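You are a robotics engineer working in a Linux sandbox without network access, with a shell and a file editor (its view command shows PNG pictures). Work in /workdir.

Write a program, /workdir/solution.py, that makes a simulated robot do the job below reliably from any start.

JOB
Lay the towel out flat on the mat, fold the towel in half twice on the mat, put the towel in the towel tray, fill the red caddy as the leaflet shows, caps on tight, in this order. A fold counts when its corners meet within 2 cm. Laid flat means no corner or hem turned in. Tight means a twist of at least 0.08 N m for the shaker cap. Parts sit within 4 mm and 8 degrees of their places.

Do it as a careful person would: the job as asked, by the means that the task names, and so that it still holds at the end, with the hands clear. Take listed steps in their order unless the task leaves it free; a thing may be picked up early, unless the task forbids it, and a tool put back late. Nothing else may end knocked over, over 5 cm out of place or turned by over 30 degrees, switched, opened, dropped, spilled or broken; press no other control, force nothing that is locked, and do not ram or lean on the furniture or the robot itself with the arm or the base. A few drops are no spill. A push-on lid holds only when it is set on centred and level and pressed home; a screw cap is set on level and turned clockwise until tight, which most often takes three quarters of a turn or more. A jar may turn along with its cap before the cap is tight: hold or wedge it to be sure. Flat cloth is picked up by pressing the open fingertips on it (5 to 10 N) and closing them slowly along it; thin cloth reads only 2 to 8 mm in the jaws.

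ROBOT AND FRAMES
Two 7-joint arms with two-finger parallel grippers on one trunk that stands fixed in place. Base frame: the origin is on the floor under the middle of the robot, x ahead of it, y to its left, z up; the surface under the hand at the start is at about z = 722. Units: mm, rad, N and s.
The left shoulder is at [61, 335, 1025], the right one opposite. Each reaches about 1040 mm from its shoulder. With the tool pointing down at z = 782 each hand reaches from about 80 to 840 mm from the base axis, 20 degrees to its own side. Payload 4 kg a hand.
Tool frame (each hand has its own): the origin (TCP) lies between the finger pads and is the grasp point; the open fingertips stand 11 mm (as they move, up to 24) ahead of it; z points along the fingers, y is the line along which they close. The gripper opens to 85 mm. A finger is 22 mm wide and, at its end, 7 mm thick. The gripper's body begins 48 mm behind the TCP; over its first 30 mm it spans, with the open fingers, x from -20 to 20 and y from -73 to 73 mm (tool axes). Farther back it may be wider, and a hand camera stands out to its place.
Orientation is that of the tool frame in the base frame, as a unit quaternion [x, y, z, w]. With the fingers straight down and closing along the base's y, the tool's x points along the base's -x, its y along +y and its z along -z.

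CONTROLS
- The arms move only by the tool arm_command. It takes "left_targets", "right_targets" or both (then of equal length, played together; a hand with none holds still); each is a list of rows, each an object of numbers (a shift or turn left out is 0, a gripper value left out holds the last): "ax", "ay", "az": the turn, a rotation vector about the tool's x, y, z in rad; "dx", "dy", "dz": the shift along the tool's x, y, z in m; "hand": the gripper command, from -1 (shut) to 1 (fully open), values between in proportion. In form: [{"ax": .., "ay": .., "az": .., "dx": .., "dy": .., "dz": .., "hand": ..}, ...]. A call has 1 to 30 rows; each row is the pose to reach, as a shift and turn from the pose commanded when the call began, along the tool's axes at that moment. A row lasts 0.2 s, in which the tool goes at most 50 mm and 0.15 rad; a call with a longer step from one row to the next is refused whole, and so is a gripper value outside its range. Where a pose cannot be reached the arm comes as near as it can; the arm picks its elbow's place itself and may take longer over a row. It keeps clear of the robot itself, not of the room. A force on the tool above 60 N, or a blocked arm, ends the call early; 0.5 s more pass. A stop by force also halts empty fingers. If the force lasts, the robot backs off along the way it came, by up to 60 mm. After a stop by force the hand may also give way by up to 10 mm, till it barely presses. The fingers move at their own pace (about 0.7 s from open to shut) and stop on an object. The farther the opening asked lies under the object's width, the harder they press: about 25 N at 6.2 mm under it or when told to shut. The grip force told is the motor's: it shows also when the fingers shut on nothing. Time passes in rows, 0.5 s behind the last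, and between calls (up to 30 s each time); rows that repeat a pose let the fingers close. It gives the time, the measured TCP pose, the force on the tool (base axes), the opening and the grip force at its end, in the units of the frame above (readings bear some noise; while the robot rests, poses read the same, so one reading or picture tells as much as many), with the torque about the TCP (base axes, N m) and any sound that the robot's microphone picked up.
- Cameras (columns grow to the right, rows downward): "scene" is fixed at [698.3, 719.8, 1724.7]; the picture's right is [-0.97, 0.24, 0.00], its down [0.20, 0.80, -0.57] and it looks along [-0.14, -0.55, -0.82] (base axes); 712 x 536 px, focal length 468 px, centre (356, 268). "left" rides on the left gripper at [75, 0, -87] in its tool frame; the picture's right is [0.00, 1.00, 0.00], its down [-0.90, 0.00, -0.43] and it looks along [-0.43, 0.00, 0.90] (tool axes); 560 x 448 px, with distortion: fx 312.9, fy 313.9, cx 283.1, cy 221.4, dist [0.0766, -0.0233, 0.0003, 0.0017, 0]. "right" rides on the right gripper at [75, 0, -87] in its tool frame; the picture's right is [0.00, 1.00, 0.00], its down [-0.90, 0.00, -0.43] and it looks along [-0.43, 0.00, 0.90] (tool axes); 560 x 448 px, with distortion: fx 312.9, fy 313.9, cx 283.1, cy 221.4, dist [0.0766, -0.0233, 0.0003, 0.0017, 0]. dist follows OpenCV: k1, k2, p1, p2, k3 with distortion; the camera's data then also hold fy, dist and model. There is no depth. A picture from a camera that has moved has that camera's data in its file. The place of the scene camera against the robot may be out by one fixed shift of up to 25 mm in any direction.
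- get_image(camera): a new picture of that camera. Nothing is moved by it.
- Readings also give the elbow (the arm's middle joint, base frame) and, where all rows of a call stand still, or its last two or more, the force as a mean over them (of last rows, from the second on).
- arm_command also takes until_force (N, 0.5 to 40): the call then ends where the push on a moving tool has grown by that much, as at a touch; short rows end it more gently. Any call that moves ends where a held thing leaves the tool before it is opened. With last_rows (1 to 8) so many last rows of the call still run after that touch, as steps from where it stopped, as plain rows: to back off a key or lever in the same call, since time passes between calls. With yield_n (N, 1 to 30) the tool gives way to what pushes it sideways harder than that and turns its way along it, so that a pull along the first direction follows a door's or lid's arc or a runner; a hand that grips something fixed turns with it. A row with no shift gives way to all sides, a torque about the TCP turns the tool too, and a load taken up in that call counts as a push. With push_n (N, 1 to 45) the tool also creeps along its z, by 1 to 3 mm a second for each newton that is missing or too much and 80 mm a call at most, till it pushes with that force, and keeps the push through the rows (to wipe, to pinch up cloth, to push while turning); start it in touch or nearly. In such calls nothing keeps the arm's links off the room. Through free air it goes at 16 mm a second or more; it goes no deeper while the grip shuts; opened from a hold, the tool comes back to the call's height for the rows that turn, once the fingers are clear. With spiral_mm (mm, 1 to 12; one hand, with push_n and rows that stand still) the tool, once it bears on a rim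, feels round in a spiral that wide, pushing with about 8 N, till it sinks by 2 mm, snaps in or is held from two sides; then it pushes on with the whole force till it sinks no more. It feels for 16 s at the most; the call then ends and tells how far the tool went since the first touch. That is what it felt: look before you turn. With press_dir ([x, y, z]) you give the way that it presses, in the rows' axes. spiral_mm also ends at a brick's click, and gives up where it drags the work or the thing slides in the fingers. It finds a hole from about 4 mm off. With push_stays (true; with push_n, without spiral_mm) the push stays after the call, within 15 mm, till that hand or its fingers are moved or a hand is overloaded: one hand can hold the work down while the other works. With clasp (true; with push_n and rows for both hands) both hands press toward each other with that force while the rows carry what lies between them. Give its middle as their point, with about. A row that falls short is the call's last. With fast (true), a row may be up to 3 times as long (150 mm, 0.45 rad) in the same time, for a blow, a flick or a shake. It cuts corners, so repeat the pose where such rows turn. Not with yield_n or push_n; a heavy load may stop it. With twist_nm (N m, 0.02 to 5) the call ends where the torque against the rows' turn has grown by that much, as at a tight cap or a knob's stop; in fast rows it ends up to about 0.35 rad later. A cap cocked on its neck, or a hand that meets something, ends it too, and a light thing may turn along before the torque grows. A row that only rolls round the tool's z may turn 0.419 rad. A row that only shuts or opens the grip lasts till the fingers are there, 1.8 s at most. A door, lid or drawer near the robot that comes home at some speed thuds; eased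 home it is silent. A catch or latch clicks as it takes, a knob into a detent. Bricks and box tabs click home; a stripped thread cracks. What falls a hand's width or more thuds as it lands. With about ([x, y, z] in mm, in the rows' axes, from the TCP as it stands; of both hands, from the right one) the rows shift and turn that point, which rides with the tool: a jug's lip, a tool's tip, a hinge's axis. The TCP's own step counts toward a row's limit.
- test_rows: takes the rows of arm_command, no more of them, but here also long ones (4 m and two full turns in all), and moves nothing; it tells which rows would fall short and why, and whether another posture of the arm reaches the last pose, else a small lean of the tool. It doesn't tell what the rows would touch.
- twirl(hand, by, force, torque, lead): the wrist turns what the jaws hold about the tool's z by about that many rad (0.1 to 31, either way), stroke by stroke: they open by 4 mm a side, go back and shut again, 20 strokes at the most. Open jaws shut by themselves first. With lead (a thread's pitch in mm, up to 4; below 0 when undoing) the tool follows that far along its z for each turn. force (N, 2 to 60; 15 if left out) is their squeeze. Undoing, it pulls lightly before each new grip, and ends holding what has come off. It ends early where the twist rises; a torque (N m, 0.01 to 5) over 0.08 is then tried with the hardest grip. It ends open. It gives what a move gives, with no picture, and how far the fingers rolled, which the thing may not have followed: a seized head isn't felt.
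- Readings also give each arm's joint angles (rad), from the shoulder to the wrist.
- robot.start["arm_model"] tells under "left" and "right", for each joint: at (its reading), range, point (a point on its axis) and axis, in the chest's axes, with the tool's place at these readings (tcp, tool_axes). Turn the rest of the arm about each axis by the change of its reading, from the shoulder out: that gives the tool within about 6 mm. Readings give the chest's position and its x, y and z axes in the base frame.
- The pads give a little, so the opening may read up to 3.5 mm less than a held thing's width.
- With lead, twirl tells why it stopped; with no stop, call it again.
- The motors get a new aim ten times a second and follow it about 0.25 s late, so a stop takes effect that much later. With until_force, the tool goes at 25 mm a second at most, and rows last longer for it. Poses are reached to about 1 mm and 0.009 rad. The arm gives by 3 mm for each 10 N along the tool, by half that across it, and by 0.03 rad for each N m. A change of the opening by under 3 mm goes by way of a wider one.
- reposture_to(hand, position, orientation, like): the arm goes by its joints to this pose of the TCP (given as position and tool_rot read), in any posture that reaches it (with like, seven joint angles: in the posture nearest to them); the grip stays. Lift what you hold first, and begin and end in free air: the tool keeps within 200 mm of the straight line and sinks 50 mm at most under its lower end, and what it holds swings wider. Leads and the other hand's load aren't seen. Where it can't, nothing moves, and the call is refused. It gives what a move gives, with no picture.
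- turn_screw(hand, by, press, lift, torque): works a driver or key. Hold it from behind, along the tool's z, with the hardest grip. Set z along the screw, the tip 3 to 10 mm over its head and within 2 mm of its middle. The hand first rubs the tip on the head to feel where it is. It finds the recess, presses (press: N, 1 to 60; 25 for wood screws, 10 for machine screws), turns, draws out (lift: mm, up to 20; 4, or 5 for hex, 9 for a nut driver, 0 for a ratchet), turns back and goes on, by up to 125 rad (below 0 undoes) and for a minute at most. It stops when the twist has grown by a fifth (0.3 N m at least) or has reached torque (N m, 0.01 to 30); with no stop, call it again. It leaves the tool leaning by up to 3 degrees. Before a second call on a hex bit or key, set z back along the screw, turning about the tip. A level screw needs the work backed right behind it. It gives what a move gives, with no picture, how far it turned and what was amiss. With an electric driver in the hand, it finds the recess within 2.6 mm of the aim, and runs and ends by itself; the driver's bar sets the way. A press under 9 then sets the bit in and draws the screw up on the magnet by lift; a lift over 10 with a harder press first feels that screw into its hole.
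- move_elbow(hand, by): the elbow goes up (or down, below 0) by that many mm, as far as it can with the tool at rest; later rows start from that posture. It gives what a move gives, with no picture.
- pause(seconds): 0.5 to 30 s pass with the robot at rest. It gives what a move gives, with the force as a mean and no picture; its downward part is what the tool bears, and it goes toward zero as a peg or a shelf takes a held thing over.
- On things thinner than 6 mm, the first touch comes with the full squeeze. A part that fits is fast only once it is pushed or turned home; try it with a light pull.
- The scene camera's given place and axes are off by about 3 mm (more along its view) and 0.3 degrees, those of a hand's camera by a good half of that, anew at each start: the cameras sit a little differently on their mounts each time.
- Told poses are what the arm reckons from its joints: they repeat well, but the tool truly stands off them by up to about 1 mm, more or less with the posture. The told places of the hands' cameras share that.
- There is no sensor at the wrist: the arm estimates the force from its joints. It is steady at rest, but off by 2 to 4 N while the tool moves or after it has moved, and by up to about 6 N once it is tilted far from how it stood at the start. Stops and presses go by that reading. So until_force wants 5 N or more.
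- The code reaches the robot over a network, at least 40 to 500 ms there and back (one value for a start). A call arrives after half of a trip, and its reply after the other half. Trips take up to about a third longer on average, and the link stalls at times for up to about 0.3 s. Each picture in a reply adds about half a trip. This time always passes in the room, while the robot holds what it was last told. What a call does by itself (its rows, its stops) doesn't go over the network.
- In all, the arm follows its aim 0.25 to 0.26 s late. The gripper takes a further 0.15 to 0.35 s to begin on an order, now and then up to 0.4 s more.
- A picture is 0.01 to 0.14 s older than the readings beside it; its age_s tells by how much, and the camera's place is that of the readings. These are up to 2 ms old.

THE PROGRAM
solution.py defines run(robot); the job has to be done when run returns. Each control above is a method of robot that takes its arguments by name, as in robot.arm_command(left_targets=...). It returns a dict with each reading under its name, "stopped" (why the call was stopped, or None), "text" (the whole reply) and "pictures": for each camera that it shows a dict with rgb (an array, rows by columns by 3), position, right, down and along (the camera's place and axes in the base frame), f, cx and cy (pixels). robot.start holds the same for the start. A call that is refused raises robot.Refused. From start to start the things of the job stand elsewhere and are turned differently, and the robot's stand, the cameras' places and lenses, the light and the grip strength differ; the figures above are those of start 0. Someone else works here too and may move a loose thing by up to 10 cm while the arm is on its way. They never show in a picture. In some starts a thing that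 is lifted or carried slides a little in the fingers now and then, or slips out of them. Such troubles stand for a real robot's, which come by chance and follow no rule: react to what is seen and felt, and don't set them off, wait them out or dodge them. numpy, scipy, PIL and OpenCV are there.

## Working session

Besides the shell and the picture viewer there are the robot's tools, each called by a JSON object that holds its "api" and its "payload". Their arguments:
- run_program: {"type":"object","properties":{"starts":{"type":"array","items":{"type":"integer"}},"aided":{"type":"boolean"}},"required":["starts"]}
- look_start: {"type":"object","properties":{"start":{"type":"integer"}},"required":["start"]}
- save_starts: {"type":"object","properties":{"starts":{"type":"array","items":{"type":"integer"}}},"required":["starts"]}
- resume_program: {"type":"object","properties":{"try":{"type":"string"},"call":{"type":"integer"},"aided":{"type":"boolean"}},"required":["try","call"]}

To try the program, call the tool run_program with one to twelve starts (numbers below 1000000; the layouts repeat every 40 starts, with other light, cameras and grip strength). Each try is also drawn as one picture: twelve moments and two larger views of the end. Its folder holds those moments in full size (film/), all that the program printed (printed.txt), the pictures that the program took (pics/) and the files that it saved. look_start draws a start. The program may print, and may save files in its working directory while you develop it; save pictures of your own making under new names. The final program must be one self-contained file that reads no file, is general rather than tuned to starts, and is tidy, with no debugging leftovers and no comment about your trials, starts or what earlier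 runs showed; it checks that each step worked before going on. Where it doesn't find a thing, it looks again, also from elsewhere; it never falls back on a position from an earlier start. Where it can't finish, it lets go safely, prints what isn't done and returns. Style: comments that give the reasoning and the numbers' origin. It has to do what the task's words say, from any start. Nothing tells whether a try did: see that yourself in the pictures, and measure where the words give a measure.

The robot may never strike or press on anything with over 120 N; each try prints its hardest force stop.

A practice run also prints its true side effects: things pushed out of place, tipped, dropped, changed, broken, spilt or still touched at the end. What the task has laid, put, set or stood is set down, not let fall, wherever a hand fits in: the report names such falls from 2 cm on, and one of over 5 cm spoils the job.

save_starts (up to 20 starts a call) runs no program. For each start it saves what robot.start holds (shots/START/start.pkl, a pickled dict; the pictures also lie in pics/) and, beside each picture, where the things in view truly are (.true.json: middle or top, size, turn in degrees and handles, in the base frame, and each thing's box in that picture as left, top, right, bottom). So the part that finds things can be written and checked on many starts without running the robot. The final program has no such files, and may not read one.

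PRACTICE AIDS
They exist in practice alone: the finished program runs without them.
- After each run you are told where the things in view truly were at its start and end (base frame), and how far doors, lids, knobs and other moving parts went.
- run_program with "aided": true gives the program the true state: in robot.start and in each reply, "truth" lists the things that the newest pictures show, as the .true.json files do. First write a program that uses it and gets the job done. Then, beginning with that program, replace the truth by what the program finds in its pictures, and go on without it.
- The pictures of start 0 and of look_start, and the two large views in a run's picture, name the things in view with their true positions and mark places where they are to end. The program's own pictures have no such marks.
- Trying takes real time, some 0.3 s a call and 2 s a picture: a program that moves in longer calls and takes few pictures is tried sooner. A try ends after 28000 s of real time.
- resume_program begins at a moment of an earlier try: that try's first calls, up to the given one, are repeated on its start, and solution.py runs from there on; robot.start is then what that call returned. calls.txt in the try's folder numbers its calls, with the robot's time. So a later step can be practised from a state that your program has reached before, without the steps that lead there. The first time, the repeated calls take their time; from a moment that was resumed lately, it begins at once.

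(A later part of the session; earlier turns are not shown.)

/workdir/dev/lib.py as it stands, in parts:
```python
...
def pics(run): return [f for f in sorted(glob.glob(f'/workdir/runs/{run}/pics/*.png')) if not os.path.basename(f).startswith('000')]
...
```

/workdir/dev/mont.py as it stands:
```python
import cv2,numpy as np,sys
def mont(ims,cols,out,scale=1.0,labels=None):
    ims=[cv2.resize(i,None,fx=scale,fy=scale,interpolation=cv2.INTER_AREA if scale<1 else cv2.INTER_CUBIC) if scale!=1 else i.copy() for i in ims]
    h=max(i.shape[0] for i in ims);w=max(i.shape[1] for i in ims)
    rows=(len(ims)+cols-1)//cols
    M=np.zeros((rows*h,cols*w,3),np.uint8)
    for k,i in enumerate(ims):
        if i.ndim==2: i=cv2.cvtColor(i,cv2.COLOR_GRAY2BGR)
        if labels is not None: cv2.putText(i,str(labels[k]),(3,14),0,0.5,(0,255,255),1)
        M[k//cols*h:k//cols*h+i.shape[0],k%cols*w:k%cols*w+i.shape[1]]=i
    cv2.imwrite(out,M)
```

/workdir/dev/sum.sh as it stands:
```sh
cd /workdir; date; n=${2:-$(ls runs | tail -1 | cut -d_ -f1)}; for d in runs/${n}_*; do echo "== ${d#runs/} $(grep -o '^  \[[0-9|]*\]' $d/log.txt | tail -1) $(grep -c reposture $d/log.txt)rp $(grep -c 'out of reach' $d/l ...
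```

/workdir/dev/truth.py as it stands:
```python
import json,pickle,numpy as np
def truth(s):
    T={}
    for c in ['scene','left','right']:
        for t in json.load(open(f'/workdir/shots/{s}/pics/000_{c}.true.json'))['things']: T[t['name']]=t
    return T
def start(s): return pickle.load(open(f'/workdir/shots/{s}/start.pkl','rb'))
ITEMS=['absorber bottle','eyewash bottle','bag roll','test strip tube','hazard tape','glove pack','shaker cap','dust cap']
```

{"api": "run_program", "payload": {"starts": [0,1,7,10,16,18,21,25,32,36,20,33], "aided": true}}

```text
start 0: the program ran to its end; ended at 413 s after 172 calls; force stops 0; side effects: none; picture: runs/022_start0/film.png
truly, at the start (base frame, mm): towel middle [850.0, 152.0, 740.0], its own corners [[795.0, 213.0, 723.0], [898.0, 227.0, 723.0], [889.0, 139.0, 754.0], [771.0, 48.0, 723.0]], 30% lying open; mat top [650.0, 5.0, 722.0], turned -90.0 degrees; tray top [560.0, -390.0, 724.0], turned -90.0 degrees; spill kit caddy middle [448.0, 384.0, 736.0], turned -92.0 degrees; absorber bottle middle [869.0, 449.0, 757.0], turned 42.0 degrees; eyewash bottle middle [611.0, 376.0, 757.0], turned 120.0 degrees; bag roll middle [719.0, 213.0, 757.0], turned 67.0 degrees; test strip tube middle [697.0, 548.0, 750.0], turned -3.0 degrees; hazard tape middle [697.0, 366.0, 729.0], turned 6.0 degrees; glove pack middle [549.0, 237.0, 752.0], turned -119.0 degrees; shaker cap middle [634.0, 449.0, 727.0], turned -110.0 degrees; dust cap middle [640.0, 544.0, 730.0], turned 150.0 degrees
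truly, at the end (base frame, mm): towel middle [560.0, -397.0, 734.0], its own corners [[628.0, -292.0, 725.0], [623.0, -325.0, 725.0], [584.0, -333.0, 725.0], [661.0, -350.0, 725.0]], 27% lying open; mat top [650.0, 5.0, 722.0], turned -90.0 degrees; tray top [560.0, -390.0, 724.0], turned -90.0 degrees; spill kit caddy middle [448.0, 384.0, 736.0], turned -92.0 degrees; absorber bottle middle [869.0, 449.0, 757.0], turned 42.0 degrees; eyewash bottle middle [611.0, 376.0, 757.0], turned 120.0 degrees; bag roll middle [719.0, 213.0, 757.0], turned 67.0 degrees; test strip tube middle [697.0, 548.0, 750.0], turned -3.0 degrees; hazard tape middle [697.0, 366.0, 729.0], turned 6.0 degrees; glove pack middle [549.0, 237.0, 752.0], turned -119.0 degrees; shaker cap middle [634.0, 449.0, 727.0], turned -110.0 degrees; dust cap middle [640.0, 544.0, 730.0], turned 150.0 degrees; towel tray middle [560.0, -390.0, 735.0], turned -90.0 degrees; lockout padlock middle [490.0, -743.0, 755.0], turned -8.0 degrees; pocket lamp middle [573.0, -758.0, 753.0], turned -90.0 degrees; leaflet middle [899.0, -415.0, 804.0], turned -90.0 degrees

start 1: the program ran to its end; ended at 210 s after 110 calls; force stops 0; side effects: sk cloth is still touched; picture: runs/022_start1/film.png
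truly, at the start (base frame, mm): towel middle [773.0, 80.0, 743.0], its own corners [[738.0, 155.0, 725.0], [832.0, 108.0, 728.0], [798.0, 44.0, 767.0], [674.0, -12.0, 723.0]], 27% lying open; mat top [650.0, 5.0, 722.0], turned -90.0 degrees; tray top [560.0, -390.0, 724.0], turned -90.0 degrees; spill kit caddy middle [492.0, 299.0, 738.0], turned -126.0 degrees; absorber bottle middle [862.0, 295.0, 757.0], turned 87.0 degrees; eyewash bottle middle [719.0, 444.0, 757.0], turned -5.0 degrees; bag roll middle [774.0, 395.0, 755.0], turned -167.0 degrees; test strip tube middle [630.0, 402.0, 750.0], turned -101.0 degrees; hazard tape middle [661.0, 311.0, 729.0], turned 166.0 degrees; glove pack middle [814.0, 521.0, 750.0], turned 11.0 degrees; shaker cap middle [547.0, 494.0, 727.0], turned 113.0 degrees; dust cap middle [628.0, 224.0, 732.0], turned 76.0 degrees; towel tray middle [560.0, -390.0, 735.0], turned -90.0 degrees
truly, at the end (base frame, mm): towel middle [632.0, -95.0, 974.0], its own corners [[615.0, 35.0, 1078.0], [619.0, -200.0, 1098.0], [650.0, -252.0, 795.0], [641.0, 38.0, 776.0]], 12% lying open; mat top [650.0, 5.0, 722.0], turned -90.0 degrees; tray top [560.0, -390.0, 724.0], turned -90.0 degrees; spill kit caddy middle [492.0, 299.0, 738.0], turned -126.0 degrees; absorber bottle middle [862.0, 295.0, 757.0], turned 87.0 degrees; eyewash bottle middle [719.0, 444.0, 757.0], turned -5.0 degrees; bag roll middle [774.0, 395.0, 755.0], turned -167.0 degrees; test strip tube middle [630.0, 402.0, 750.0], turned -101.0 degrees; hazard tape middle [661.0, 311.0, 729.0], turned 166.0 degrees; glove pack middle [814.0, 521.0, 750.0], turned 11.0 degrees; shaker cap middle [547.0, 494.0, 727.0], turned 113.0 degrees; dust cap middle [628.0,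 224.0, 732.0], turned 76.0 degrees

start 7: the program ran to its end; ended at 376 s after 174 calls; force stops 0; side effects: none; picture: runs/022_start7/film.png
truly, at the start (base frame, mm): towel middle [827.0, 97.0, 737.0], its own corners [[784.0, 151.0, 723.0], [883.0, 137.0, 721.0], [845.0, 71.0, 763.0], [695.0, -9.0, 723.0]], 34% lying open; mat top [600.0, 5.0, 722.0], turned -90.0 degrees; tray top [510.0, -390.0, 724.0], turned -90.0 degrees; spill kit caddy middle [425.0, 488.0, 736.0], turned 70.0 degrees; absorber bottle middle [824.0, 383.0, 757.0], turned 133.0 degrees; eyewash bottle middle [806.0, 298.0, 757.0], turned 26.0 degrees; bag roll middle [683.0, 412.0, 755.0], turned -2.0 degrees; test strip tube middle [627.0, 297.0, 750.0], turned 115.0 degrees; hazard tape middle [716.0, 282.0, 731.0], turned -86.0 degrees; glove pack middle [577.0, 356.0, 750.0], turned 153.0 degrees; shaker cap middle [610.0, 432.0, 727.0], turned 118.0 degrees; dust cap middle [659.0, 355.0, 730.0], turned 137.0 degrees; towel tray middle [510.0, -390.0, 735.0], turned -90.0 degrees
truly, at the end (base frame, mm): towel middle [495.0, -400.0, 733.0], its own corners [[572.0, -312.0, 725.0], [588.0, -347.0, 726.0], [582.0, -397.0, 743.0], [563.0, -314.0, 730.0]], 26% lying open; mat top [600.0, 5.0, 722.0], turned -90.0 degrees; tray top [510.0, -390.0, 724.0], turned -90.0 degrees; spill kit caddy middle [425.0, 488.0, 736.0], turned 70.0 degrees; absorber bottle middle [824.0, 383.0, 757.0], turned 133.0 degrees; eyewash bottle middle [806.0, 298.0, 757.0], turned 26.0 degrees; bag roll middle [683.0, 412.0, 755.0], turned -2.0 degrees; test strip tube middle [627.0, 297.0, 750.0], turned 115.0 degrees; hazard tape middle [716.0, 282.0, 731.0],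 turned -86.0 degrees; glove pack middle [577.0, 356.0, 750.0], turned 153.0 degrees; shaker cap middle [610.0, 432.0, 727.0], turned 118.0 degrees; dust cap middle [659.0, 355.0, 730.0], turned 137.0 degrees; towel tray middle [510.0, -390.0, 735.0], turned -90.0 degrees; lockout padlock middle [440.0, -743.0, 755.0], turned -8.0 degrees; leaflet middle [849.0, -415.0, 804.0], turned -90.0 degrees

start 10: the program ran to its end; ended at 380 s after 184 calls; force stops 0; side effects: none; picture: runs/022_start10/film.png
truly, at the start (base frame, mm): towel middle [685.0, 140.0, 743.0], its own corners [[641.0, 212.0, 723.0], [746.0, 191.0, 733.0], [724.0, 143.0, 760.0], [604.0, 42.0, 725.0]], 24% lying open; mat top [600.0, 5.0, 722.0], turned -90.0 degrees; tray top [510.0, -390.0, 724.0], turned -90.0 degrees; spill kit caddy middle [430.0, 446.0, 736.0], turned -89.0 degrees; absorber bottle middle [680.0, 283.0, 759.0], turned 126.0 degrees; eyewash bottle middle [714.0, 393.0, 757.0], turned -126.0 degrees; bag roll middle [678.0, 553.0, 755.0], turned -75.0 degrees; test strip tube middle [588.0, 332.0, 750.0], turned -141.0 degrees; hazard tape middle [811.0, 352.0, 729.0], turned 99.0 degrees; glove pack middle [616.0, 404.0, 750.0], turned -115.0 degrees; shaker cap middle [529.0, 232.0, 729.0], turned 126.0 degrees; dust cap middle [545.0, 536.0, 730.0], turned -144.0 degrees; towel tray middle [510.0, -390.0, 735.0], turned -90.0 degrees
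truly, at the end (base frame, mm): towel middle [486.0, -397.0, 735.0], its own corners [[490.0, -291.0, 725.0], [511.0, -369.0, 725.0], [591.0, -342.0, 725.0], [591.0, -355.0, 728.0]], 25% lying open; mat top [600.0, 5.0, 722.0], turned -90.0 degrees; tray top [510.0, -390.0, 724.0], turned -90.0 degrees; spill kit caddy middle [430.0, 446.0, 736.0], turned -89.0 degrees; absorber bottle middle [680.0, 283.0, 759.0], turned 126.0 degrees; eyewash bottle middle [714.0, 393.0, 757.0], turned -126.0 degrees; bag roll middle [678.0, 553.0, 755.0], turned -75.0 degrees; test strip tube middle [588.0, 332.0, 750.0], turned -141.0 degrees; hazard tape middle [811.0, 352.0, 729.0], turned 99.0 degrees; glove pack middle [616.0, 404.0, 750.0], turned -115.0 degrees; shaker cap middle [529.0, 232.0, 729.0], turned 126.0 degrees; dust cap middle [545.0, 536.0, 730.0], turned -144.0 degrees; towel tray middle [510.0, -390.0, 735.0], turned -90.0 degrees; lockout padlock middle [440.0, -743.0, 755.0], turned -8.0 degrees; leaflet middle [849.0, -415.0, 804.0], turned -90.0 degrees; pocket lamp middle [523.0, -758.0, 753.0], turned -90.0 degrees

start 16: the program ran to its end; ended at 168 s after 83 calls; force stops 0; side effects: sk cloth is still touched; picture: runs/022_start16/film.png
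truly, at the start (base frame, mm): towel middle [786.0, 178.0, 742.0], its own corners [[728.0, 250.0, 723.0], [838.0, 291.0, 744.0], [816.0, 202.0, 742.0], [724.0, 36.0, 723.0]], 27% lying open; mat top [600.0, 5.0, 722.0], turned -90.0 degrees; tray top [510.0, -390.0, 724.0], turned -90.0 degrees; spill kit caddy middle [412.0, 425.0, 736.0], turned 86.0 degrees; absorber bottle middle [557.0, 277.0, 759.0], turned -101.0 degrees; eyewash bottle middle [675.0, 411.0, 757.0], turned 19.0 degrees; bag roll middle [769.0, 290.0, 755.0], turned 40.0 degrees; test strip tube middle [553.0, 545.0, 750.0], turned -62.0 degrees; hazard tape middle [725.0, 540.0, 729.0], turned -163.0 degrees; glove pack middle [535.0, 412.0, 750.0], turned 71.0 degrees; shaker cap middle [374.0, 204.0, 729.0], turned 176.0 degrees; dust cap middle [688.0, 317.0, 730.0], turned -74.0 degrees
truly, at the end (base frame, mm): towel middle [363.0, -207.0, 1009.0], its own corners [[406.0, -63.0, 952.0], [391.0, -236.0, 1108.0], [305.0, -162.0, 829.0], [380.0, -253.0, 1027.0]], 13% lying open; mat top [600.0, 5.0, 722.0], turned -90.0 degrees; tray top [510.0, -390.0, 724.0], turned -90.0 degrees; spill kit caddy middle [412.0, 425.0, 736.0], turned 86.0 degrees; absorber bottle middle [557.0, 277.0, 759.0], turned -101.0 degrees; eyewash bottle middle [675.0, 411.0, 757.0], turned 19.0 degrees; bag roll middle [769.0, 290.0, 755.0], turned 40.0 degrees; test strip tube middle [553.0, 545.0, 750.0], turned -62.0 degrees; hazard tape middle [725.0, 540.0, 729.0], turned -163.0 degrees; glove pack middle [535.0, 412.0, 750.0], turned 71.0 degrees; shaker cap middle [374.0, 204.0, 729.0], turned 176.0 degrees; dust cap middle [688.0, 317.0, 730.0], turned -74.0 degrees

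start 18: the program ran to its end; ended at 546 s after 226 calls; force stops 1, the hardest at 68 N; side effects: none; picture: runs/022_start18/film.png
truly, at the start (base frame, mm): towel middle [742.0, 134.0, 739.0], its own corners [[700.0, 191.0, 723.0], [806.0, 162.0, 723.0], [793.0, 112.0, 737.0], [599.0, 59.0, 723.0]], 31% lying open; mat top [600.0, 5.0, 722.0], turned -90.0 degrees; tray top [510.0, -390.0, 724.0], turned -90.0 degrees; spill kit caddy middle [395.0, 357.0, 736.0], turned -91.0 degrees; absorber bottle middle [559.0, 444.0, 757.0], turned -112.0 degrees; eyewash bottle middle [747.0, 298.0, 757.0], turned -8.0 degrees; bag roll middle [752.0, 488.0, 755.0], turned -99.0 degrees; test strip tube middle [507.0, 565.0, 750.0], turned -132.0 degrees; hazard tape middle [599.0, 370.0, 729.0], turned -95.0 degrees; glove pack middle [603.0, 240.0, 752.0], turned -131.0 degrees; shaker cap middle [708.0, 558.0, 727.0], turned -67.0 degrees; dust cap middle [511.0, 298.0, 730.0], turned 180.0 degrees; towel tray middle [510.0, -390.0, 735.0], turned -90.0 degrees
truly, at the end (base frame, mm): towel middle [508.0, -400.0, 736.0], its own corners [[531.0, -335.0, 738.0], [535.0, -363.0, 732.0], [558.0, -332.0, 725.0], [605.0, -415.0, 727.0]], 24% lying open; mat top [600.0, 5.0, 722.0], turned -90.0 degrees; tray top [510.0, -391.0, 724.0], turned -90.0 degrees; spill kit caddy middle [395.0, 357.0, 736.0], turned -91.0 degrees; absorber bottle middle [559.0, 444.0, 757.0], turned -112.0 degrees; eyewash bottle middle [747.0, 298.0, 757.0], turned -8.0 degrees; bag roll middle [752.0, 488.0, 755.0], turned -99.0 degrees; test strip tube middle [507.0, 565.0, 750.0], turned -132.0 degrees; hazard tape middle [599.0, 370.0, 729.0], turned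 -95.0 degrees; glove pack middle [603.0, 240.0, 752.0], turned -131.0 degrees; shaker cap middle [708.0, 558.0, 727.0], turned -67.0 degrees; dust cap middle [511.0, 298.0, 730.0], turned 180.0 degrees; towel tray middle [510.0, -391.0, 735.0], turned -90.0 degrees; lockout padlock middle [440.0, -743.0, 755.0], turned -8.0 degrees; leaflet middle [844.0, -416.0, 804.0], turned -88.0 degrees; pocket lamp middle [523.0, -758.0, 753.0], turned -90.0 degrees

start 21: the program ran to its end; ended at 405 s after 198 calls; force stops 0; side effects: none; picture: runs/022_start21/film.png
truly, at the start (base frame, mm): towel middle [816.0, 201.0, 738.0], its own corners [[741.0, 238.0, 723.0], [855.0, 275.0, 721.0], [882.0, 203.0, 747.0], [785.0, 58.0, 724.0]], 34% lying open; mat top [600.0, 5.0, 722.0], turned -90.0 degrees; tray top [510.0, -390.0, 724.0], turned -90.0 degrees; spill kit caddy middle [419.0, 356.0, 737.0], turned -96.0 degrees; absorber bottle middle [603.0, 356.0, 757.0], turned -178.0 degrees; eyewash bottle middle [758.0, 404.0, 757.0], turned 76.0 degrees; bag roll middle [663.0, 331.0, 755.0], turned -153.0 degrees; test strip tube middle [539.0, 482.0, 750.0], turned -74.0 degrees; hazard tape middle [663.0, 467.0, 729.0], turned -20.0 degrees; glove pack middle [490.0, 556.0, 750.0], turned 36.0 degrees; shaker cap middle [677.0, 206.0, 729.0], turned -27.0 degrees; dust cap middle [810.0, 539.0, 730.0], turned 168.0 degrees
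truly, at the end (base frame, mm): towel middle [535.0, -404.0, 740.0], its own corners [[583.0, -289.0, 725.0], [584.0, -387.0, 725.0], [565.0, -388.0, 725.0], [560.0, -324.0, 725.0]], 28% lying open; mat top [600.0, 5.0, 722.0], turned -90.0 degrees; tray top [510.0, -390.0, 724.0], turned -90.0 degrees; spill kit caddy middle [419.0, 356.0, 737.0], turned -96.0 degrees; absorber bottle middle [603.0, 356.0, 757.0], turned -178.0 degrees; eyewash bottle middle [758.0, 404.0, 757.0], turned 76.0 degrees; bag roll middle [663.0, 331.0, 755.0], turned -153.0 degrees; test strip tube middle [539.0, 482.0, 750.0], turned -74.0 degrees; hazard tape middle [663.0, 467.0, 729.0], turned -20.0 degrees; glove pack middle [490.0, 556.0, 750.0], turned 36.0 degrees; shaker cap middle [677.0, 206.0, 729.0], turned -27.0 degrees; dust cap middle [810.0, 539.0, 730.0], turned 168.0 degrees; towel tray middle [510.0, -390.0, 735.0], turned -90.0 degrees

start 25: the program ran to its end; ended at 481 s after 224 calls; force stops 0; side effects: none; picture: runs/022_start25/film.png
truly, at the start (base frame, mm): towel middle [661.0, 81.0, 741.0], its own corners [[633.0, 163.0, 726.0], [719.0, 104.0, 723.0], [773.0, 0.0, 723.0], [561.0, 1.0, 723.0]], 31% lying open; mat top [500.0, 5.0, 722.0], turned -90.0 degrees; tray top [410.0, -390.0, 724.0], turned -90.0 degrees; spill kit caddy middle [383.0, 272.0, 738.0], turned 107.0 degrees; absorber bottle middle [779.0, 361.0, 757.0], turned 99.0 degrees; eyewash bottle middle [459.0, 419.0, 757.0], turned -31.0 degrees; bag roll middle [324.0, 459.0, 755.0], turned 87.0 degrees; test strip tube middle [526.0, 299.0, 750.0], turned 159.0 degrees; hazard tape middle [654.0, 278.0, 731.0], turned 41.0 degrees; glove pack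 middle [267.0, 464.0, 750.0], turned 139.0 degrees; shaker cap middle [632.0, 390.0, 727.0], turned -176.0 degrees; dust cap middle [640.0, 507.0, 730.0], turned 12.0 degrees
truly, at the end (base frame, mm): towel middle [426.0, -403.0, 740.0], its own corners [[469.0, -322.0, 736.0], [468.0, -324.0, 730.0], [500.0, -385.0, 725.0], [448.0, -331.0, 737.0]], 25% lying open; mat top [500.0, 5.0, 722.0], turned -90.0 degrees; tray top [410.0, -390.0, 724.0], turned -90.0 degrees; spill kit caddy middle [383.0, 272.0, 738.0], turned 107.0 degrees; absorber bottle middle [779.0, 361.0, 757.0], turned 99.0 degrees; eyewash bottle middle [459.0, 419.0, 757.0], turned -31.0 degrees; bag roll middle [324.0, 459.0, 755.0], turned 87.0 degrees; test strip tube middle [526.0, 299.0, 750.0], turned 159.0 degrees; hazard tape middle [654.0, 278.0, 731.0], turned 41.0 degrees; shaker cap middle [632.0, 390.0, 727.0], turned -176.0 degrees; dust cap middle [640.0, 507.0, 730.0], turned 12.0 degrees; towel tray middle [410.0, -390.0, 735.0], turned -90.0 degrees

start 32: the program ran to its end; ended at 113 s after 54 calls; force stops 0; side effects: sk cloth is still touched; picture: runs/022_start32/film.png
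truly, at the start (base frame, mm): towel middle [856.0, 262.0, 741.0], its own corners [[813.0, 313.0, 723.0], [918.0, 324.0, 723.0], [889.0, 218.0, 759.0], [730.0, 187.0, 723.0]], 29% lying open; mat top [650.0, 105.0, 722.0], turned -90.0 degrees; tray top [560.0, -290.0, 724.0], turned -90.0 degrees; spill kit caddy middle [458.0, 593.0, 736.0], turned -79.0 degrees; absorber bottle middle [689.0, 655.0, 757.0], turned 165.0 degrees; eyewash bottle middle [644.0, 386.0, 757.0], turned 165.0 degrees; bag roll middle [672.0, 552.0, 755.0], turned -104.0 degrees; test strip tube middle [492.0, 385.0, 750.0], turned 87.0 degrees; hazard tape middle [779.0, 336.0, 731.0], turned -10.0 degrees; glove pack middle [429.0, 436.0, 750.0], turned -140.0 degrees; shaker cap middle [546.0, 347.0, 729.0], turned 37.0 degrees; dust cap middle [678.0, 440.0, 730.0], turned -178.0 degrees
truly, at the end (base frame, mm): towel middle [373.0, 203.0, 911.0], its own corners [[452.0, 274.0, 820.0], [302.0, 263.0, 690.0], [373.0, 196.0, 884.0], [376.0, 150.0, 1135.0]], 19% lying open; mat top [650.0, 105.0, 722.0], turned -90.0 degrees; tray top [560.0, -290.0, 724.0], turned -90.0 degrees; spill kit caddy middle [458.0, 593.0, 736.0], turned -79.0 degrees; absorber bottle middle [689.0, 655.0, 757.0], turned 165.0 degrees; eyewash bottle middle [644.0, 386.0, 757.0], turned 165.0 degrees; bag roll middle [672.0, 552.0, 755.0], turned -104.0 degrees; test strip tube middle [492.0, 385.0, 750.0], turned 87.0 degrees; hazard tape middle [779.0, 336.0, 731.0], turned -10.0 degrees; glove pack middle [429.0, 436.0, 750.0], turned -140.0 degrees; shaker cap middle [546.0, 347.0, 729.0], turned 37.0 degrees; dust cap middle [678.0, 440.0, 730.0], turned -178.0 degrees

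start 36: the program ran to its end; ended at 235 s after 120 calls; force stops 0; side effects: sk cloth is still touched; picture: runs/022_start36/film.png
truly, at the start (base frame, mm): towel middle [778.0, 141.0, 739.0], its own corners [[746.0, 223.0, 723.0], [861.0, 184.0, 723.0], [795.0, 115.0, 759.0], [658.0, 99.0, 723.0]], 30% lying open; mat top [600.0, 5.0, 722.0], turned -90.0 degrees; tray top [510.0, -390.0, 724.0], turned -90.0 degrees; spill kit caddy middle [474.0, 345.0, 737.0], turned -100.0 degrees; absorber bottle middle [661.0, 189.0, 759.0], turned 160.0 degrees; eyewash bottle middle [512.0, 561.0, 757.0], turned -64.0 degrees; bag roll middle [600.0, 419.0, 755.0], turned -9.0 degrees; test strip tube middle [669.0, 289.0, 750.0], turned -13.0 degrees; hazard tape middle [831.0, 327.0, 729.0], turned 134.0 degrees; glove pack middle [650.0, 357.0, 750.0], turned -126.0 degrees; shaker cap middle [756.0, 320.0, 727.0], turned -7.0 degrees; dust cap middle [736.0, 438.0, 730.0], turned -85.0 degrees
truly, at the end (base frame, mm): towel middle [617.0, 63.0, 895.0], its own corners [[623.0, 84.0, 1089.0], [598.0, 43.0, 860.0], [589.0, 70.0, 723.0], [712.0, 18.0, 781.0]], 11% lying open; mat top [600.0, 5.0, 722.0], turned -90.0 degrees; tray top [510.0, -390.0, 724.0], turned -90.0 degrees; spill kit caddy middle [474.0, 345.0, 737.0], turned -100.0 degrees; absorber bottle middle [661.0, 189.0, 759.0], turned 160.0 degrees; bag roll middle [600.0, 419.0, 755.0], turned -9.0 degrees; test strip tube middle [669.0, 289.0, 750.0], turned -13.0 degrees; hazard tape middle [831.0, 327.0, 729.0], turned 134.0 degrees; glove pack middle [650.0, 357.0, 750.0], turned -126.0 degrees; shaker cap middle [756.0, 320.0, 727.0], turned -7.0 degrees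; dust cap middle [736.0, 438.0, 730.0], turned -85.0 degrees; towel tray middle [510.0, -390.0, 735.0], turned -90.0 degrees

start 20: the program ran to its end; ended at 355 s after 174 calls; force stops 0; side effects: none; picture: runs/022_start20/film.png
truly, at the start (base frame, mm): towel middle [740.0, 95.0, 741.0], its own corners [[681.0, 182.0, 723.0], [796.0, 161.0, 723.0], [761.0, 43.0, 776.0], [618.0, -40.0, 723.0]], 35% lying open; mat top [600.0, 5.0, 722.0], turned -90.0 degrees; tray top [510.0, -390.0, 724.0], turned -90.0 degrees; spill kit caddy middle [417.0, 263.0, 738.0], turned -85.0 degrees; absorber bottle middle [620.0, 425.0, 757.0], turned 53.0 degrees; eyewash bottle middle [796.0, 312.0, 757.0], turned 23.0 degrees; bag roll middle [609.0, 565.0, 755.0], turned 14.0 degrees; test strip tube middle [754.0, 476.0, 750.0], turned -14.0 degrees; hazard tape middle [658.0, 292.0, 729.0], turned -43.0 degrees; glove pack middle [579.0, 285.0, 751.0], turned 13.0 degrees; shaker cap middle [471.0, 483.0, 727.0], turned -51.0 degrees; towel tray middle [510.0, -390.0, 735.0], turned -90.0 degrees
truly, at the end (base frame, mm): towel middle [496.0, -409.0, 734.0], its own corners [[504.0, -289.0, 726.0], [470.0, -374.0, 728.0], [607.0, -343.0, 731.0], [598.0, -378.0, 738.0]], 29% lying open; mat top [600.0, 5.0, 722.0], turned -90.0 degrees; tray top [510.0, -390.0, 724.0], turned -90.0 degrees; spill kit caddy middle [417.0, 263.0, 738.0], turned -85.0 degrees; absorber bottle middle [620.0, 425.0, 757.0], turned 53.0 degrees; eyewash bottle middle [796.0, 312.0, 757.0], turned 23.0 degrees; bag roll middle [609.0, 565.0, 755.0], turned 14.0 degrees; test strip tube middle [754.0, 476.0, 750.0], turned -14.0 degrees; hazard tape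 middle [658.0, 292.0, 729.0], turned -43.0 degrees; glove pack middle [579.0, 285.0, 751.0], turned 13.0 degrees; shaker cap middle [471.0, 483.0, 727.0], turned -51.0 degrees; dust cap middle [770.0, 190.0, 732.0], turned 19.0 degrees; towel tray middle [510.0, -390.0, 735.0], turned -90.0 degrees; lockout padlock middle [440.0, -743.0, 755.0], turned -8.0 degrees; leaflet middle [849.0, -415.0, 804.0], turned -90.0 degrees; pocket lamp middle [523.0, -758.0, 753.0], turned -90.0 degrees

start 33: the program ran to its end; ended at 455 s after 225 calls; force stops 0; side effects: none; picture: runs/022_start33/film.png
truly, at the start (base frame, mm): towel middle [726.0, 143.0, 741.0], its own corners [[688.0, 221.0, 724.0], [793.0, 186.0, 727.0], [771.0, 120.0, 751.0], [602.0, 68.0, 723.0]], 29% lying open; mat top [600.0, 5.0, 722.0], turned -90.0 degrees; tray top [510.0, -390.0, 724.0], turned -90.0 degrees; spill kit caddy middle [407.0, 414.0, 736.0], turned -95.0 degrees; absorber bottle middle [543.0, 345.0, 757.0], turned 128.0 degrees; eyewash bottle middle [630.0, 492.0, 757.0], turned -85.0 degrees; bag roll middle [527.0, 561.0, 755.0], turned -170.0 degrees; test strip tube middle [631.0, 406.0, 750.0], turned 55.0 degrees; hazard tape middle [717.0, 450.0, 729.0], turned 165.0 degrees; glove pack middle [644.0, 342.0, 750.0], turned -156.0 degrees; shaker cap middle [503.0, 196.0, 729.0], turned -33.0 degrees; towel tray middle [510.0, -390.0, 735.0], turned -90.0 degrees
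truly, at the end (base frame, mm): towel middle [497.0, -409.0, 738.0], its own corners [[548.0, -306.0, 733.0], [547.0, -367.0, 725.0], [601.0, -362.0, 734.0], [594.0, -364.0, 739.0]], 25% lying open; mat top [600.0, 5.0, 722.0], turned -90.0 degrees; tray top [510.0, -390.0, 724.0], turned -90.0 degrees; spill kit caddy middle [407.0, 414.0, 736.0], turned -95.0 degrees; absorber bottle middle [543.0, 345.0, 757.0], turned 128.0 degrees; eyewash bottle middle [630.0, 492.0, 757.0], turned -85.0 degrees; bag roll middle [527.0, 561.0, 755.0], turned -170.0 degrees; test strip tube middle [631.0, 406.0, 750.0], turned 55.0 degrees; hazard tape middle [717.0, 450.0, 729.0], turned 165.0 degrees; glove pack middle [644.0, 342.0, 750.0], turned -156.0 degrees; shaker cap middle [503.0, 196.0, 729.0], turned -33.0 degrees; dust cap middle [738.0, 139.0, 732.0], turned 38.0 degrees; towel tray middle [510.0, -390.0, 735.0], turned -90.0 degrees; leaflet middle [852.0, -419.0, 804.0], turned -90.0 degrees
```

```bash
cd /workdir && bash dev/sum.sh '^R' '' 200
```

```text
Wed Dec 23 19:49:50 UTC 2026
== 022_start0   [413|929] 3rp 2oor
R seed 3 [646,10]
R flat first2 [1,2,2,3] [291,295,383,384] 0.937 0.97 13 err [3,4,3,0]
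R flat v3 w-1 [1,2,3,2] [292,294,393,393] 0.958 0.97 7 err [2,2,1,1]
R flat v0 w1 [3,1,3,5] [287,296,386,392] 0.942 0.98 14 err [1,1,1,2]
R flat v1 w-1 [4,3,4,4] [293,295,389,391] 0.955 1.0 7 err [2,2,1,3]
R lean 0.8
R  hang dz [1,0] w [2.9,2.9]
R   laid [[4,-3],[3,1]] max 6 open 0.51 top 29
R fold1 [[3,-3],[3,1]] max 6 open 0.52 top 12
R  sides [294,199,299,197]
R  hang dz [0,38,25] w [4.0,11.2]
R   laid [[82,5],[10,-116],[24,-103]] max 141 open 0.27 top 38
R fold2 [[83,6],[13,-117],[26,-102]] max 142 open 0.29 top 36
R  sides [243,192,191,140]
R inset -6.0
R  hang dz [8,-40,-42] w [84.7,3.2]
R   laid [[1,33],[36,-22],[-41,-9]] max 78 open 0.25 top 39
R tray [[5,33],[38,-25],[-39,-8]] max 79 open 0.27 top 36
== 022_start1   [210|518] 0rp 1oor
R seed 0 [651,8]
R flat first0 [1,1,3,2] [285,290,384,388] 0.928 0.98 11 err [1,7,8,4]
R flat v0 w-1 [2,1,3,1] [288,293,387,387] 0.936 0.98 9 err [2,5,4,2]
R flat v1 w1 [2,2,4,5] [292,295,382,391] 0.942 0.99 12 err [3,4,2,3]
== 022_start10   [380|859] 1rp 1oor
R seed 0 [602,9]
R flat first1 [2,2,4,7] [289,294,386,386] 0.936 0.98 13 err [4,2,10,6]
R flat v0 w-1 [3,7,6,1] [288,294,387,390] 0.939 0.97 13 err [2,4,5,2]
R flat v1 w1 [2,2,5,4] [293,296,389,391] 0.957 1.0 8 err [1,0,4,5]
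R flat v2 w-1 [3,9,2,1] [294,295,390,392] 0.956 1.0 10 err [6,9,0,2]
R flat v3 w1 [3,7,2,1] [292,296,395,396] 0.966 1.0 6 err [4,7,1,1]
R lean 0.5
R  hang dz [-2,0] w [2.8,2.8]
R   laid [[9,-5],[4,-6]] max 12 open 0.51 top 27
R fold1 [[9,-5],[4,-6]] max 12 open 0.52 top 16
R  sides [197,298,199,297]
R  hang dz [0,36,26] w [4.0,10.0]
R   laid [[56,59],[12,-84],[17,-73]] max 150 open 0.24 top 45
R fold2 [[57,59],[14,-83],[17,-73]] max 148 open 0.26 top 45
R  sides [209,178,196,145]
R inset 9.0
R  hang dz [31,-51,-63] w [84.8,4.8]
R   laid [[-17,72],[82,21],[78,33]] max 111 open 0.22 top 61
R tray [[-21,78],[80,14],[80,27]] max 120 open 0.25 top 42
== 022_start16   [168|461] 0rp 0oor
R seed 2 [604,9]
== 022_start18   [545|1202] 5rp 4oor
R seed 3 [602,8]
R flat first1 [4,3,1,2] [246,252,389,392] 0.812 0.85 25 err [49,3,2,24]
R flat v3 w-1 [5,2,2,4] [239,252,393,397] 0.804 0.84 23 err [43,4,1,51]
R flat v0 w1 [3,6,3,5] [227,257,388,398] 0.79 0.83 19 err [45,1,2,46]
R flat v1 w-1 [7,4,2,9] [232,262,340,371] 0.732 0.76 36 err [32,14,31,54]
R flat v2 w1 [11,6,10,19] [231,258,350,354] 0.707 0.74 32 err [36,11,36,52]
R flat v3 w-1 [8,3,3,2] [231,251,388,393] 0.784 0.82 26 err [39,1,1,37]
R flat v0 w1 [29,11,5,9] [215,263,372,397] 0.739 0.77 43 err [49,1,7,58]
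R lean 0.8
R  hang dz [-25,0] w [4.3,2.8]
R   laid [[89,-17],[3,-32]] max 91 open 0.44 top 27
R fold1 [[89,-18],[3,-32]] max 91 open 0.44 top 23
R  sides [212,251,192,261]
R  hang dz [0,110,47] w [4.8,2.8]
R   laid [[6,13],[-26,-109],[25,-120]] max 134 open 0.27 top 55
R fold2 [[5,13],[-29,-108],[24,-120]] max 134 open 0.29 top 55
R  sides [270,181,205,129]
R inset -6.0
R  hang dz [2,-74,-83] w [84.8,4.8]
R   laid [[-1,20],[71,-49],[23,33]] max 102 open 0.21 top 50
R tray [[-4,28],[70,-52],[23,31]] max 110 open 0.24 top 44
== 022_start20   [355|881] 3rp 4oor
R seed 1 [600,10]
R flat first2 [3,2,1,8] [286,295,376,386] 0.921 0.97 19 err [0,3,6,5]
R flat v1 w-1 [1,4,5,3] [292,293,368,372] 0.913 0.96 20 err [22,20,3,3]
R flat v2 w1 [4,4,4,14] [289,298,378,396] 0.939 0.98 17 err [3,1,28,4]
R flat v3 w-1 [3,2,4,3] [292,292,390,394] 0.954 1.0 9 err [3,3,3,4]
R lean 0.8
R  hang dz [4,2] w [2.8,2.4]
R   laid [[1,-8],[4,-2]] max 13 open 0.5 top 27
R fold1 [[1,-8],[4,-2]] max 13 open 0.51 top 15
R  sides [199,294,194,299]
R  hang dz [0,38,24] w [4.0,10.8]
R   laid [[98,-23],[9,-145],[10,-120]] max 152 open 0.28 top 39
R fold2 [[98,-25],[14,-141],[13,-115]] max 144 open 0.31 top 39
R  sides [232,196,137,234]
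R inset 9.0
R  hang dz [-36,-122,-137] w [85.2,7.6]
R   laid [[40,86],[127,-2],[136,34]] max 140 open 0.26 top 60
R tray [[34,85],[128,-4],[137,31]] max 140 open 0.29 top 44
== 022_start21   [405|971] 1rp 2oor
R seed 0 [600,6]
R flat first2 [2,3,2,6] [290,299,378,396] 0.945 0.97 16 err [11,8,2,4]
R flat v0 w-1 [3,2,4,0] [290,294,385,390] 0.944 0.98 10 err [3,5,4,2]
R flat v1 w1 [0,2,3,3] [291,296,393,394] 0.962 1.0 9 err [1,2,1,1]
R flat v2 w-1 [2,10,2,33] [294,295,390,392] 0.945 0.98 17 err [1,66,2,7]
R flat v3 w1 [3,4,5,1] [288,299,393,395] 0.964 1.0 9 err [4,2,3,3]
R lean 0.5
R  hang dz [-2,2] w [2.8,2.8]
R   laid [[4,-2],[4,2]] max 5 open 0.5 top 27
R fold1 [[4,-2],[4,2]] max 5 open 0.51 top 12
R  sides [295,198,298,198]
R  hang dz [31,39,20] w [4.8,6.9]
R   laid [[-27,-23],[-33,-28],[-27,-9]] max 43 open 0.27 top 28
R fold2 [[-26,-23],[-33,-28],[-26,-9]] max 43 open 0.28 top 20
R  sides [150,196,164,220]
R inset 9.0
R  hang dz [20,32,-1] w [84.9,11.5]
R   laid [[-5,62],[16,99],[19,1]] max 100 open 0.23 top 65
R tray [[-5,64],[18,99],[19,1]] max 101 open 0.28 top 57
== 022_start25   [480|1022] 2rp 4oor
R seed 3 [496,6]
R flat first1 [2,1,20,5] [292,292,312,384] 0.836 0.87 27 err [30,20,3,2]
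R flat v3 w-1 [2,4,14,4] [287,295,348,391] 0.887 0.92 17 err [35,12,2,3]
R flat v0 w1 [7,7,3,1] [266,284,364,397] 0.87 0.9 33 err [12,7,3,30]
R flat v1 w-1 [5,4,2,35] [294,296,386,395] 0.948 0.98 16 err [3,5,1,71]
R flat v2 w1 [2,39,10,40] [291,296,382,389] 0.915 0.95 16 err [1,74,11,72]
R flat v3 w-1 [3,36,7,40] [287,298,391,394] 0.931 0.97 12 err [3,68,5,71]
R flat v0 w1 [3,37,1,35] [293,294,383,392] 0.926 0.96 13 err [3,70,3,66]
R lean 0.8
R  hang dz [17,-17] w [2.8,2.8]
R   laid [[-14,-30],[20,3]] max 33 open 0.5 top 27
R fold1 [[-15,-30],[19,2]] max 34 open 0.5 top 27
R  sides [195,298,199,293]
R  hang dz [-2,23,0] w [4.5,4.5]
R   laid [[7,-7],[-9,18],[-3,-19]] max 40 open 0.24 top 35
R fold2 [[8,-7],[-9,18],[-3,-19]] max 40 open 0.25 top 30
R  sides [150,202,151,202]
R inset -6.0
R  hang dz [26,50,-3] w [85.2,3.2]
R   laid [[-3,1],[-23,-11],[33,-61]] max 76 open 0.22 top 52
R tray [[1,2],[-20,-7],[32,-61]] max 76 open 0.25 top 46
== 022_start32   [113|243] 1rp 0oor
R seed 1 [650,106]
== 022_start33   [454|1001] 3rp 5oor
R seed 2 [597,4]
R flat first2 [35,65,8,18] [50,263,411,428] 0.485 0.51 47 err [157,115,171,22]
R flat v2 w-1 [36,56,16,31] [208,295,337,383] 0.704 0.72 26 err [100,89,101,68]
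R flat v3 w1 [8,43,2,18] [164,302,391,391] 0.727 0.76 24 err [30,42,93,58]
R flat v0 w-1 [35,11,24,13] [211,245,387,390] 0.705 0.73 29 err [45,36,86,70]
R flat v1 w1 [1,4,5,5] [230,280,315,344] 0.697 0.72 29 err [5,14,45,24]
R flat v2 w-1 [2,15,7,4] [287,293,387,392] 0.931 0.96 14 err [0,28,6,2]
R flat v3 w1 [2,1,9,4] [290,293,395,395] 0.957 0.98 11 err [1,7,3,3]
R lean 0.5
R  hang dz [2,-8] w [2.7,2.4]
R   laid [[2,-8],[21,-14]] max 25 open 0.5 top 29
R fold1 [[2,-8],[21,-14]] max 25 open 0.51 top 16
R  sides [198,295,199,295]
R  hang dz [-7,31,14] w [3.6,11.1]
R   laid [[63,46],[-5,-72],[0,-66]] max 137 open 0.26 top 32
R fold2 [[63,45],[0,-68],[-1,-67]] max 130 open 0.28 top 31
R  sides [199,197,137,220]
R inset -6.0
R  hang dz [29,-13,-40] w [84.9,3.6]
R   laid [[9,54],[46,2],[52,7]] max 65 open 0.23 top 51
R tray [[1,61],[47,3],[54,5]] max 77 open 0.25 top 39
== 022_start36   [235|565] 0rp 0oor
R seed 3 [598,4]
R flat first0 [3,1,2,4] [290,292,378,391] 0.93 0.97 15 err [2,4,5,12]
R flat v3 w-1 [4,4,4,4] [288,293,392,394] 0.948 0.99 8 err [2,3,3,2]
R flat v0 w1 [3,3,4,2] [293,293,388,393] 0.952 1.0 8 err [2,2,4,2]
== 022_start7   [376|898] 3rp 4oor
R seed 1 [602,6]
R flat first2 [2,1,1,4] [291,294,389,391] 0.949 0.98 11 err [2,1,4,6]
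R flat v1 w-1 [3,1,3,1] [294,295,389,394] 0.961 1.0 8 err [2,2,3,4]
R flat v2 w1 [2,0,37,4] [290,297,387,395] 0.945 0.98 21 err [1,2,70,6]
R flat v3 w-1 [5,1,5,5] [293,294,393,396] 0.962 0.99 11 err [2,3,6,7]
R lean 0.8
R  hang dz [6,-1] w [2.3,2.3]
R   laid [[-1,-2],[4,2]] max 7 open 0.5 top 27
R fold1 [[-1,-2],[4,2]] max 7 open 0.5 top 16
R  sides [197,296,194,297]
R  hang dz [-4,0,3] w [3.9,4.3]
R   laid [[15,8],[12,8],[-7,-3]] max 25 open 0.25 top 37
R fold2 [[15,8],[12,7],[-7,-3]] max 25 open 0.25 top 25
R  sides [142,208,157,202]
R inset 9.0
R  hang dz [18,28,-24] w [85.0,4.3]
R   laid [[-16,35],[-25,32],[-6,-52]] max 88 open 0.23 top 51
R tray [[-16,35],[-25,33],[-6,-50]] max 87 open 0.26 top 41
```

```bash
cd /workdir && for s in 1 16 32 36; do echo == $s; tail -9 runs/022_start$s/log.txt | cut -c1-260; done; echo; awk '/R fold1/{f=1} f' runs/022_start0/log.txt | head -24 | cut -c1-220; cat > dev/t3.py <<'E'
from lib import *
ims=[];lab=[]
for s in (0,10,21,7):
    r='022_start%d'%s
    for k,f in enumerate(pics(r)[-7:]):
        ims.append(cv2.imread(f));lab.append('%d/%d'%(s,k))
mont(ims,7,'/workdir/dev/a.png',0.5,lab)
E
cd dev && python3 t3.py
```

```text
== 1
  [204|498] n10 r [431,-181,748]>[432,-181,747] w3.2 F[-2,-3,6] l [434,20,748]>[434,19,748] w2.9 F[-1,1,9] {'push_n': 7.0} 
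  [205|503] n3 l [434,19,868]>[433,20,863] w1.3 F[0,0,0] r [432,-181,867]>[432,-181,863] w3.2 F[0,-1,-1]  
< take_edge True
> draw_flat -1 200.78
  [208|512] n9 l [613,9,1142]>[615,9,1142] w0.7 F[1,0,0] r [613,-179,1142]>[613,-177,1142] w2.9 F[0,-1,3]  
> tauten 320.0
  [210|518] n10 l [613,75,1142]>[614,24,1143] w0.7 F[0,-2,1] r [613,-245,1142]>[613,-193,1141] w3.2 F[0,1,2] {'until_force': 6.0} ["stopped in row 4 (left hand): the force on the tool changed by as much as was asked; the commanded pose now lies on the row's li
< tauten 209.91
< draw_flat False
== 16
  [159|427] n10 r [450,-4,748]>[450,-2,748] w3.6 F[-2,1,10] {'push_n': 7.0} 
  [161|433] n3 r [467,5,854]>[467,4,849] w3.6 F[1,0,0]  
< change_to_edge True
> draw_flat 1 170 ['left']
  [165|450] n11 l [373,-4,1142]>[371,-5,1142] w1.1 F[0,0,-2] r [373,-162,1142]>[373,-161,1142] w3.6 F[3,0,0]  
> tauten 320.0
  [168|461] n12 l [373,77,1142]>[373,56,1142] w0.0 F[0,0,-1] r [373,-244,1142]>[374,-222,1142] w3.6 F[0,0,0] {'until_force': 6.0} ['stopped in row 10 (left hand): the held thing left the tool; the commanded pose is now the measured one']
< tauten 271.0
< draw_flat False
== 32
  [104|213] n10 r [566,83,748]>[570,84,748] w2.4 F[3,-2,7] {'push_n': 7.0} 
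  [106|220] n3 r [550,97,854]>[548,96,847] w2.4 F[1,0,1]  
< change_to_edge True
> draw_flat 1 170 ['left']
  [110|234] n11 l [373,93,1142]>[371,94,1143] w3.2 F[-1,0,-2] r [373,-65,1142]>[372,-65,1142] w2.4 F[0,0,-1]  
> tauten 320.0
  [113|243] n12 l [373,174,1142]>[373,144,1143] w2.8 F[-1,-1,0] r [373,-146,1142]>[373,-115,1142] w0.4 F[1,0,1] {'until_force': 6.0} ["stopped in row 9 (left hand): the force on the tool changed by as much as was asked; the commanded pose now lies on the row's
< tauten 252.5
< draw_flat False
== 36
  [229|546] n10 r [419,-220,749]>[419,-220,747] w3.7 F[0,1,7] l [412,41,747]>[413,40,748] w3.0 F[1,1,7] {'push_n': 7.0} 
  [230|551] n3 l [413,40,868]>[413,41,862] w3.0 F[1,0,-1] r [419,-220,867]>[420,-220,864] w3.3 F[1,0,0]  
< take_edge True
> draw_flat -1 261.69
  [233|559] n9 l [613,37,1129]>[614,38,1128] w3.0 F[-1,0,-2] r [613,-213,1129]>[612,-212,1128] w3.3 F[0,1,-1]  
> tauten 320.0
  [235|565] n6 l [613,72,1129]>[613,69,1129] w3.0 F[0,0,-2] r [613,-248,1129]>[612,-245,1129] w0.0 F[0,1,1] {'until_force': 6.0} ['stopped in row 6 (right hand): the held thing left the tool; the commanded pose is now the measured one']
< tauten 306.6
< draw_flat False

R fold1 [[3, -3], [3, 1]] max 6 open 0.52 top 12
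R  sides [294, 199, 299, 197]
> lift_middle [433.0, -84.7] [631.1, -83.1] 60.0 0.0
  [331|735] n13 l [430,-85,803]>[429,-84,803] w60.4 F[1,-1,0] r [634,-83,803]>[633,-82,806] w60.4 F[-1,0,0]  
  [333|737] n2 l [442,-85,760]>[441,-84,760] w60.4 F[-1,0,0] r [622,-83,760]>[622,-83,759] w60.4 F[-3,-3,1]  
  [334|739] n3 l [442,-85,750]>[441,-85,750] w60.4 F[0,0,0] r [622,-83,750]>[622,-83,750] w60.4 F[-1,-2,2]  
  [346|782] n10 l [442,-85,750]>[445,-86,749] w4.0 F[1,-1,8] r [622,-83,750]>[622,-83,749] w11.2 F[-2,-1,8] {'push_n': 7.0} 
< lift_middle True
  [348|792] n6 l [443,-86,905]>[442,-86,902] w4.0 F[2,0,0] r [624,-83,905]>[623,-84,901] w11.2 F[-2,0,1]  
@ hanging 0
  pic 35 right T [[576,-74,723],[540,-127,723],[616,-98,748],[625,-71,761]] 0.1 901.0
R  hang dz [0, 38, 25] w [4.0, 11.2]
  [352|808] n14 l [655,8,910]>[655,7,910] w4.0 F[0,-3,1] r [655,-172,910]>[655,-171,911] w3.2 F[-2,3,0]  
  [357|829] n13 l [453,8,752]>[454,8,752] w4.0 F[-2,-4,1] r [458,-170,757]>[459,-169,758] w3.2 F[-2,4,1]  
@ laid 0
  pic 36 right T [[648,-60,723],[566,-65,723],[590,-168,723],[576,-181,726]] 0.27 760.0
R   laid [[82, 5], [10, -116], [24, -103]] max 141 open 0.27 top 38
  [360|836] n1 l [454,8,752]>[453,10,751] w26.0 F[-1,1,4] r [459,-169,758]>[458,-171,757] w26.0 F[-1,0,0]  
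  [362|840] n3 l [412,16,781]>[412,15,781] w26.0 F[-2,0,2] r [423,-174,793]>[423,-174,793] w26.0 F[0,2,1]  
  [363|841] n2 l [412,15,861]>[412,16,861] w26.0 F[-2,-1,1] r [423,-174,873]>[423,-174,873] w26.0 F[0,2,1]  
  [368|844] n14 l [546,-23,945]>[546,-24,946] w84.7 F[0,0,0] r [430,-462,1080]>[430,-461,1081] w85.1 F[-1,-2,0]  
  reposture right [430, -461, 1081] [-1.222, 0.632, -1.574, 1.503, -2.512, -1.625, 2.829] > [-1.222, 0.632, -1.574, 1.503, -2.512, -1.625, 2.829] False
  pic 37 left T [[650,-60,723],[567,-66,723],[593,-168,723],[580,-183,725]] 0.29 758.0
R fold2 [[83, 6], [13, -117], [26, -102]] max 142 open 0.29 top 36
```

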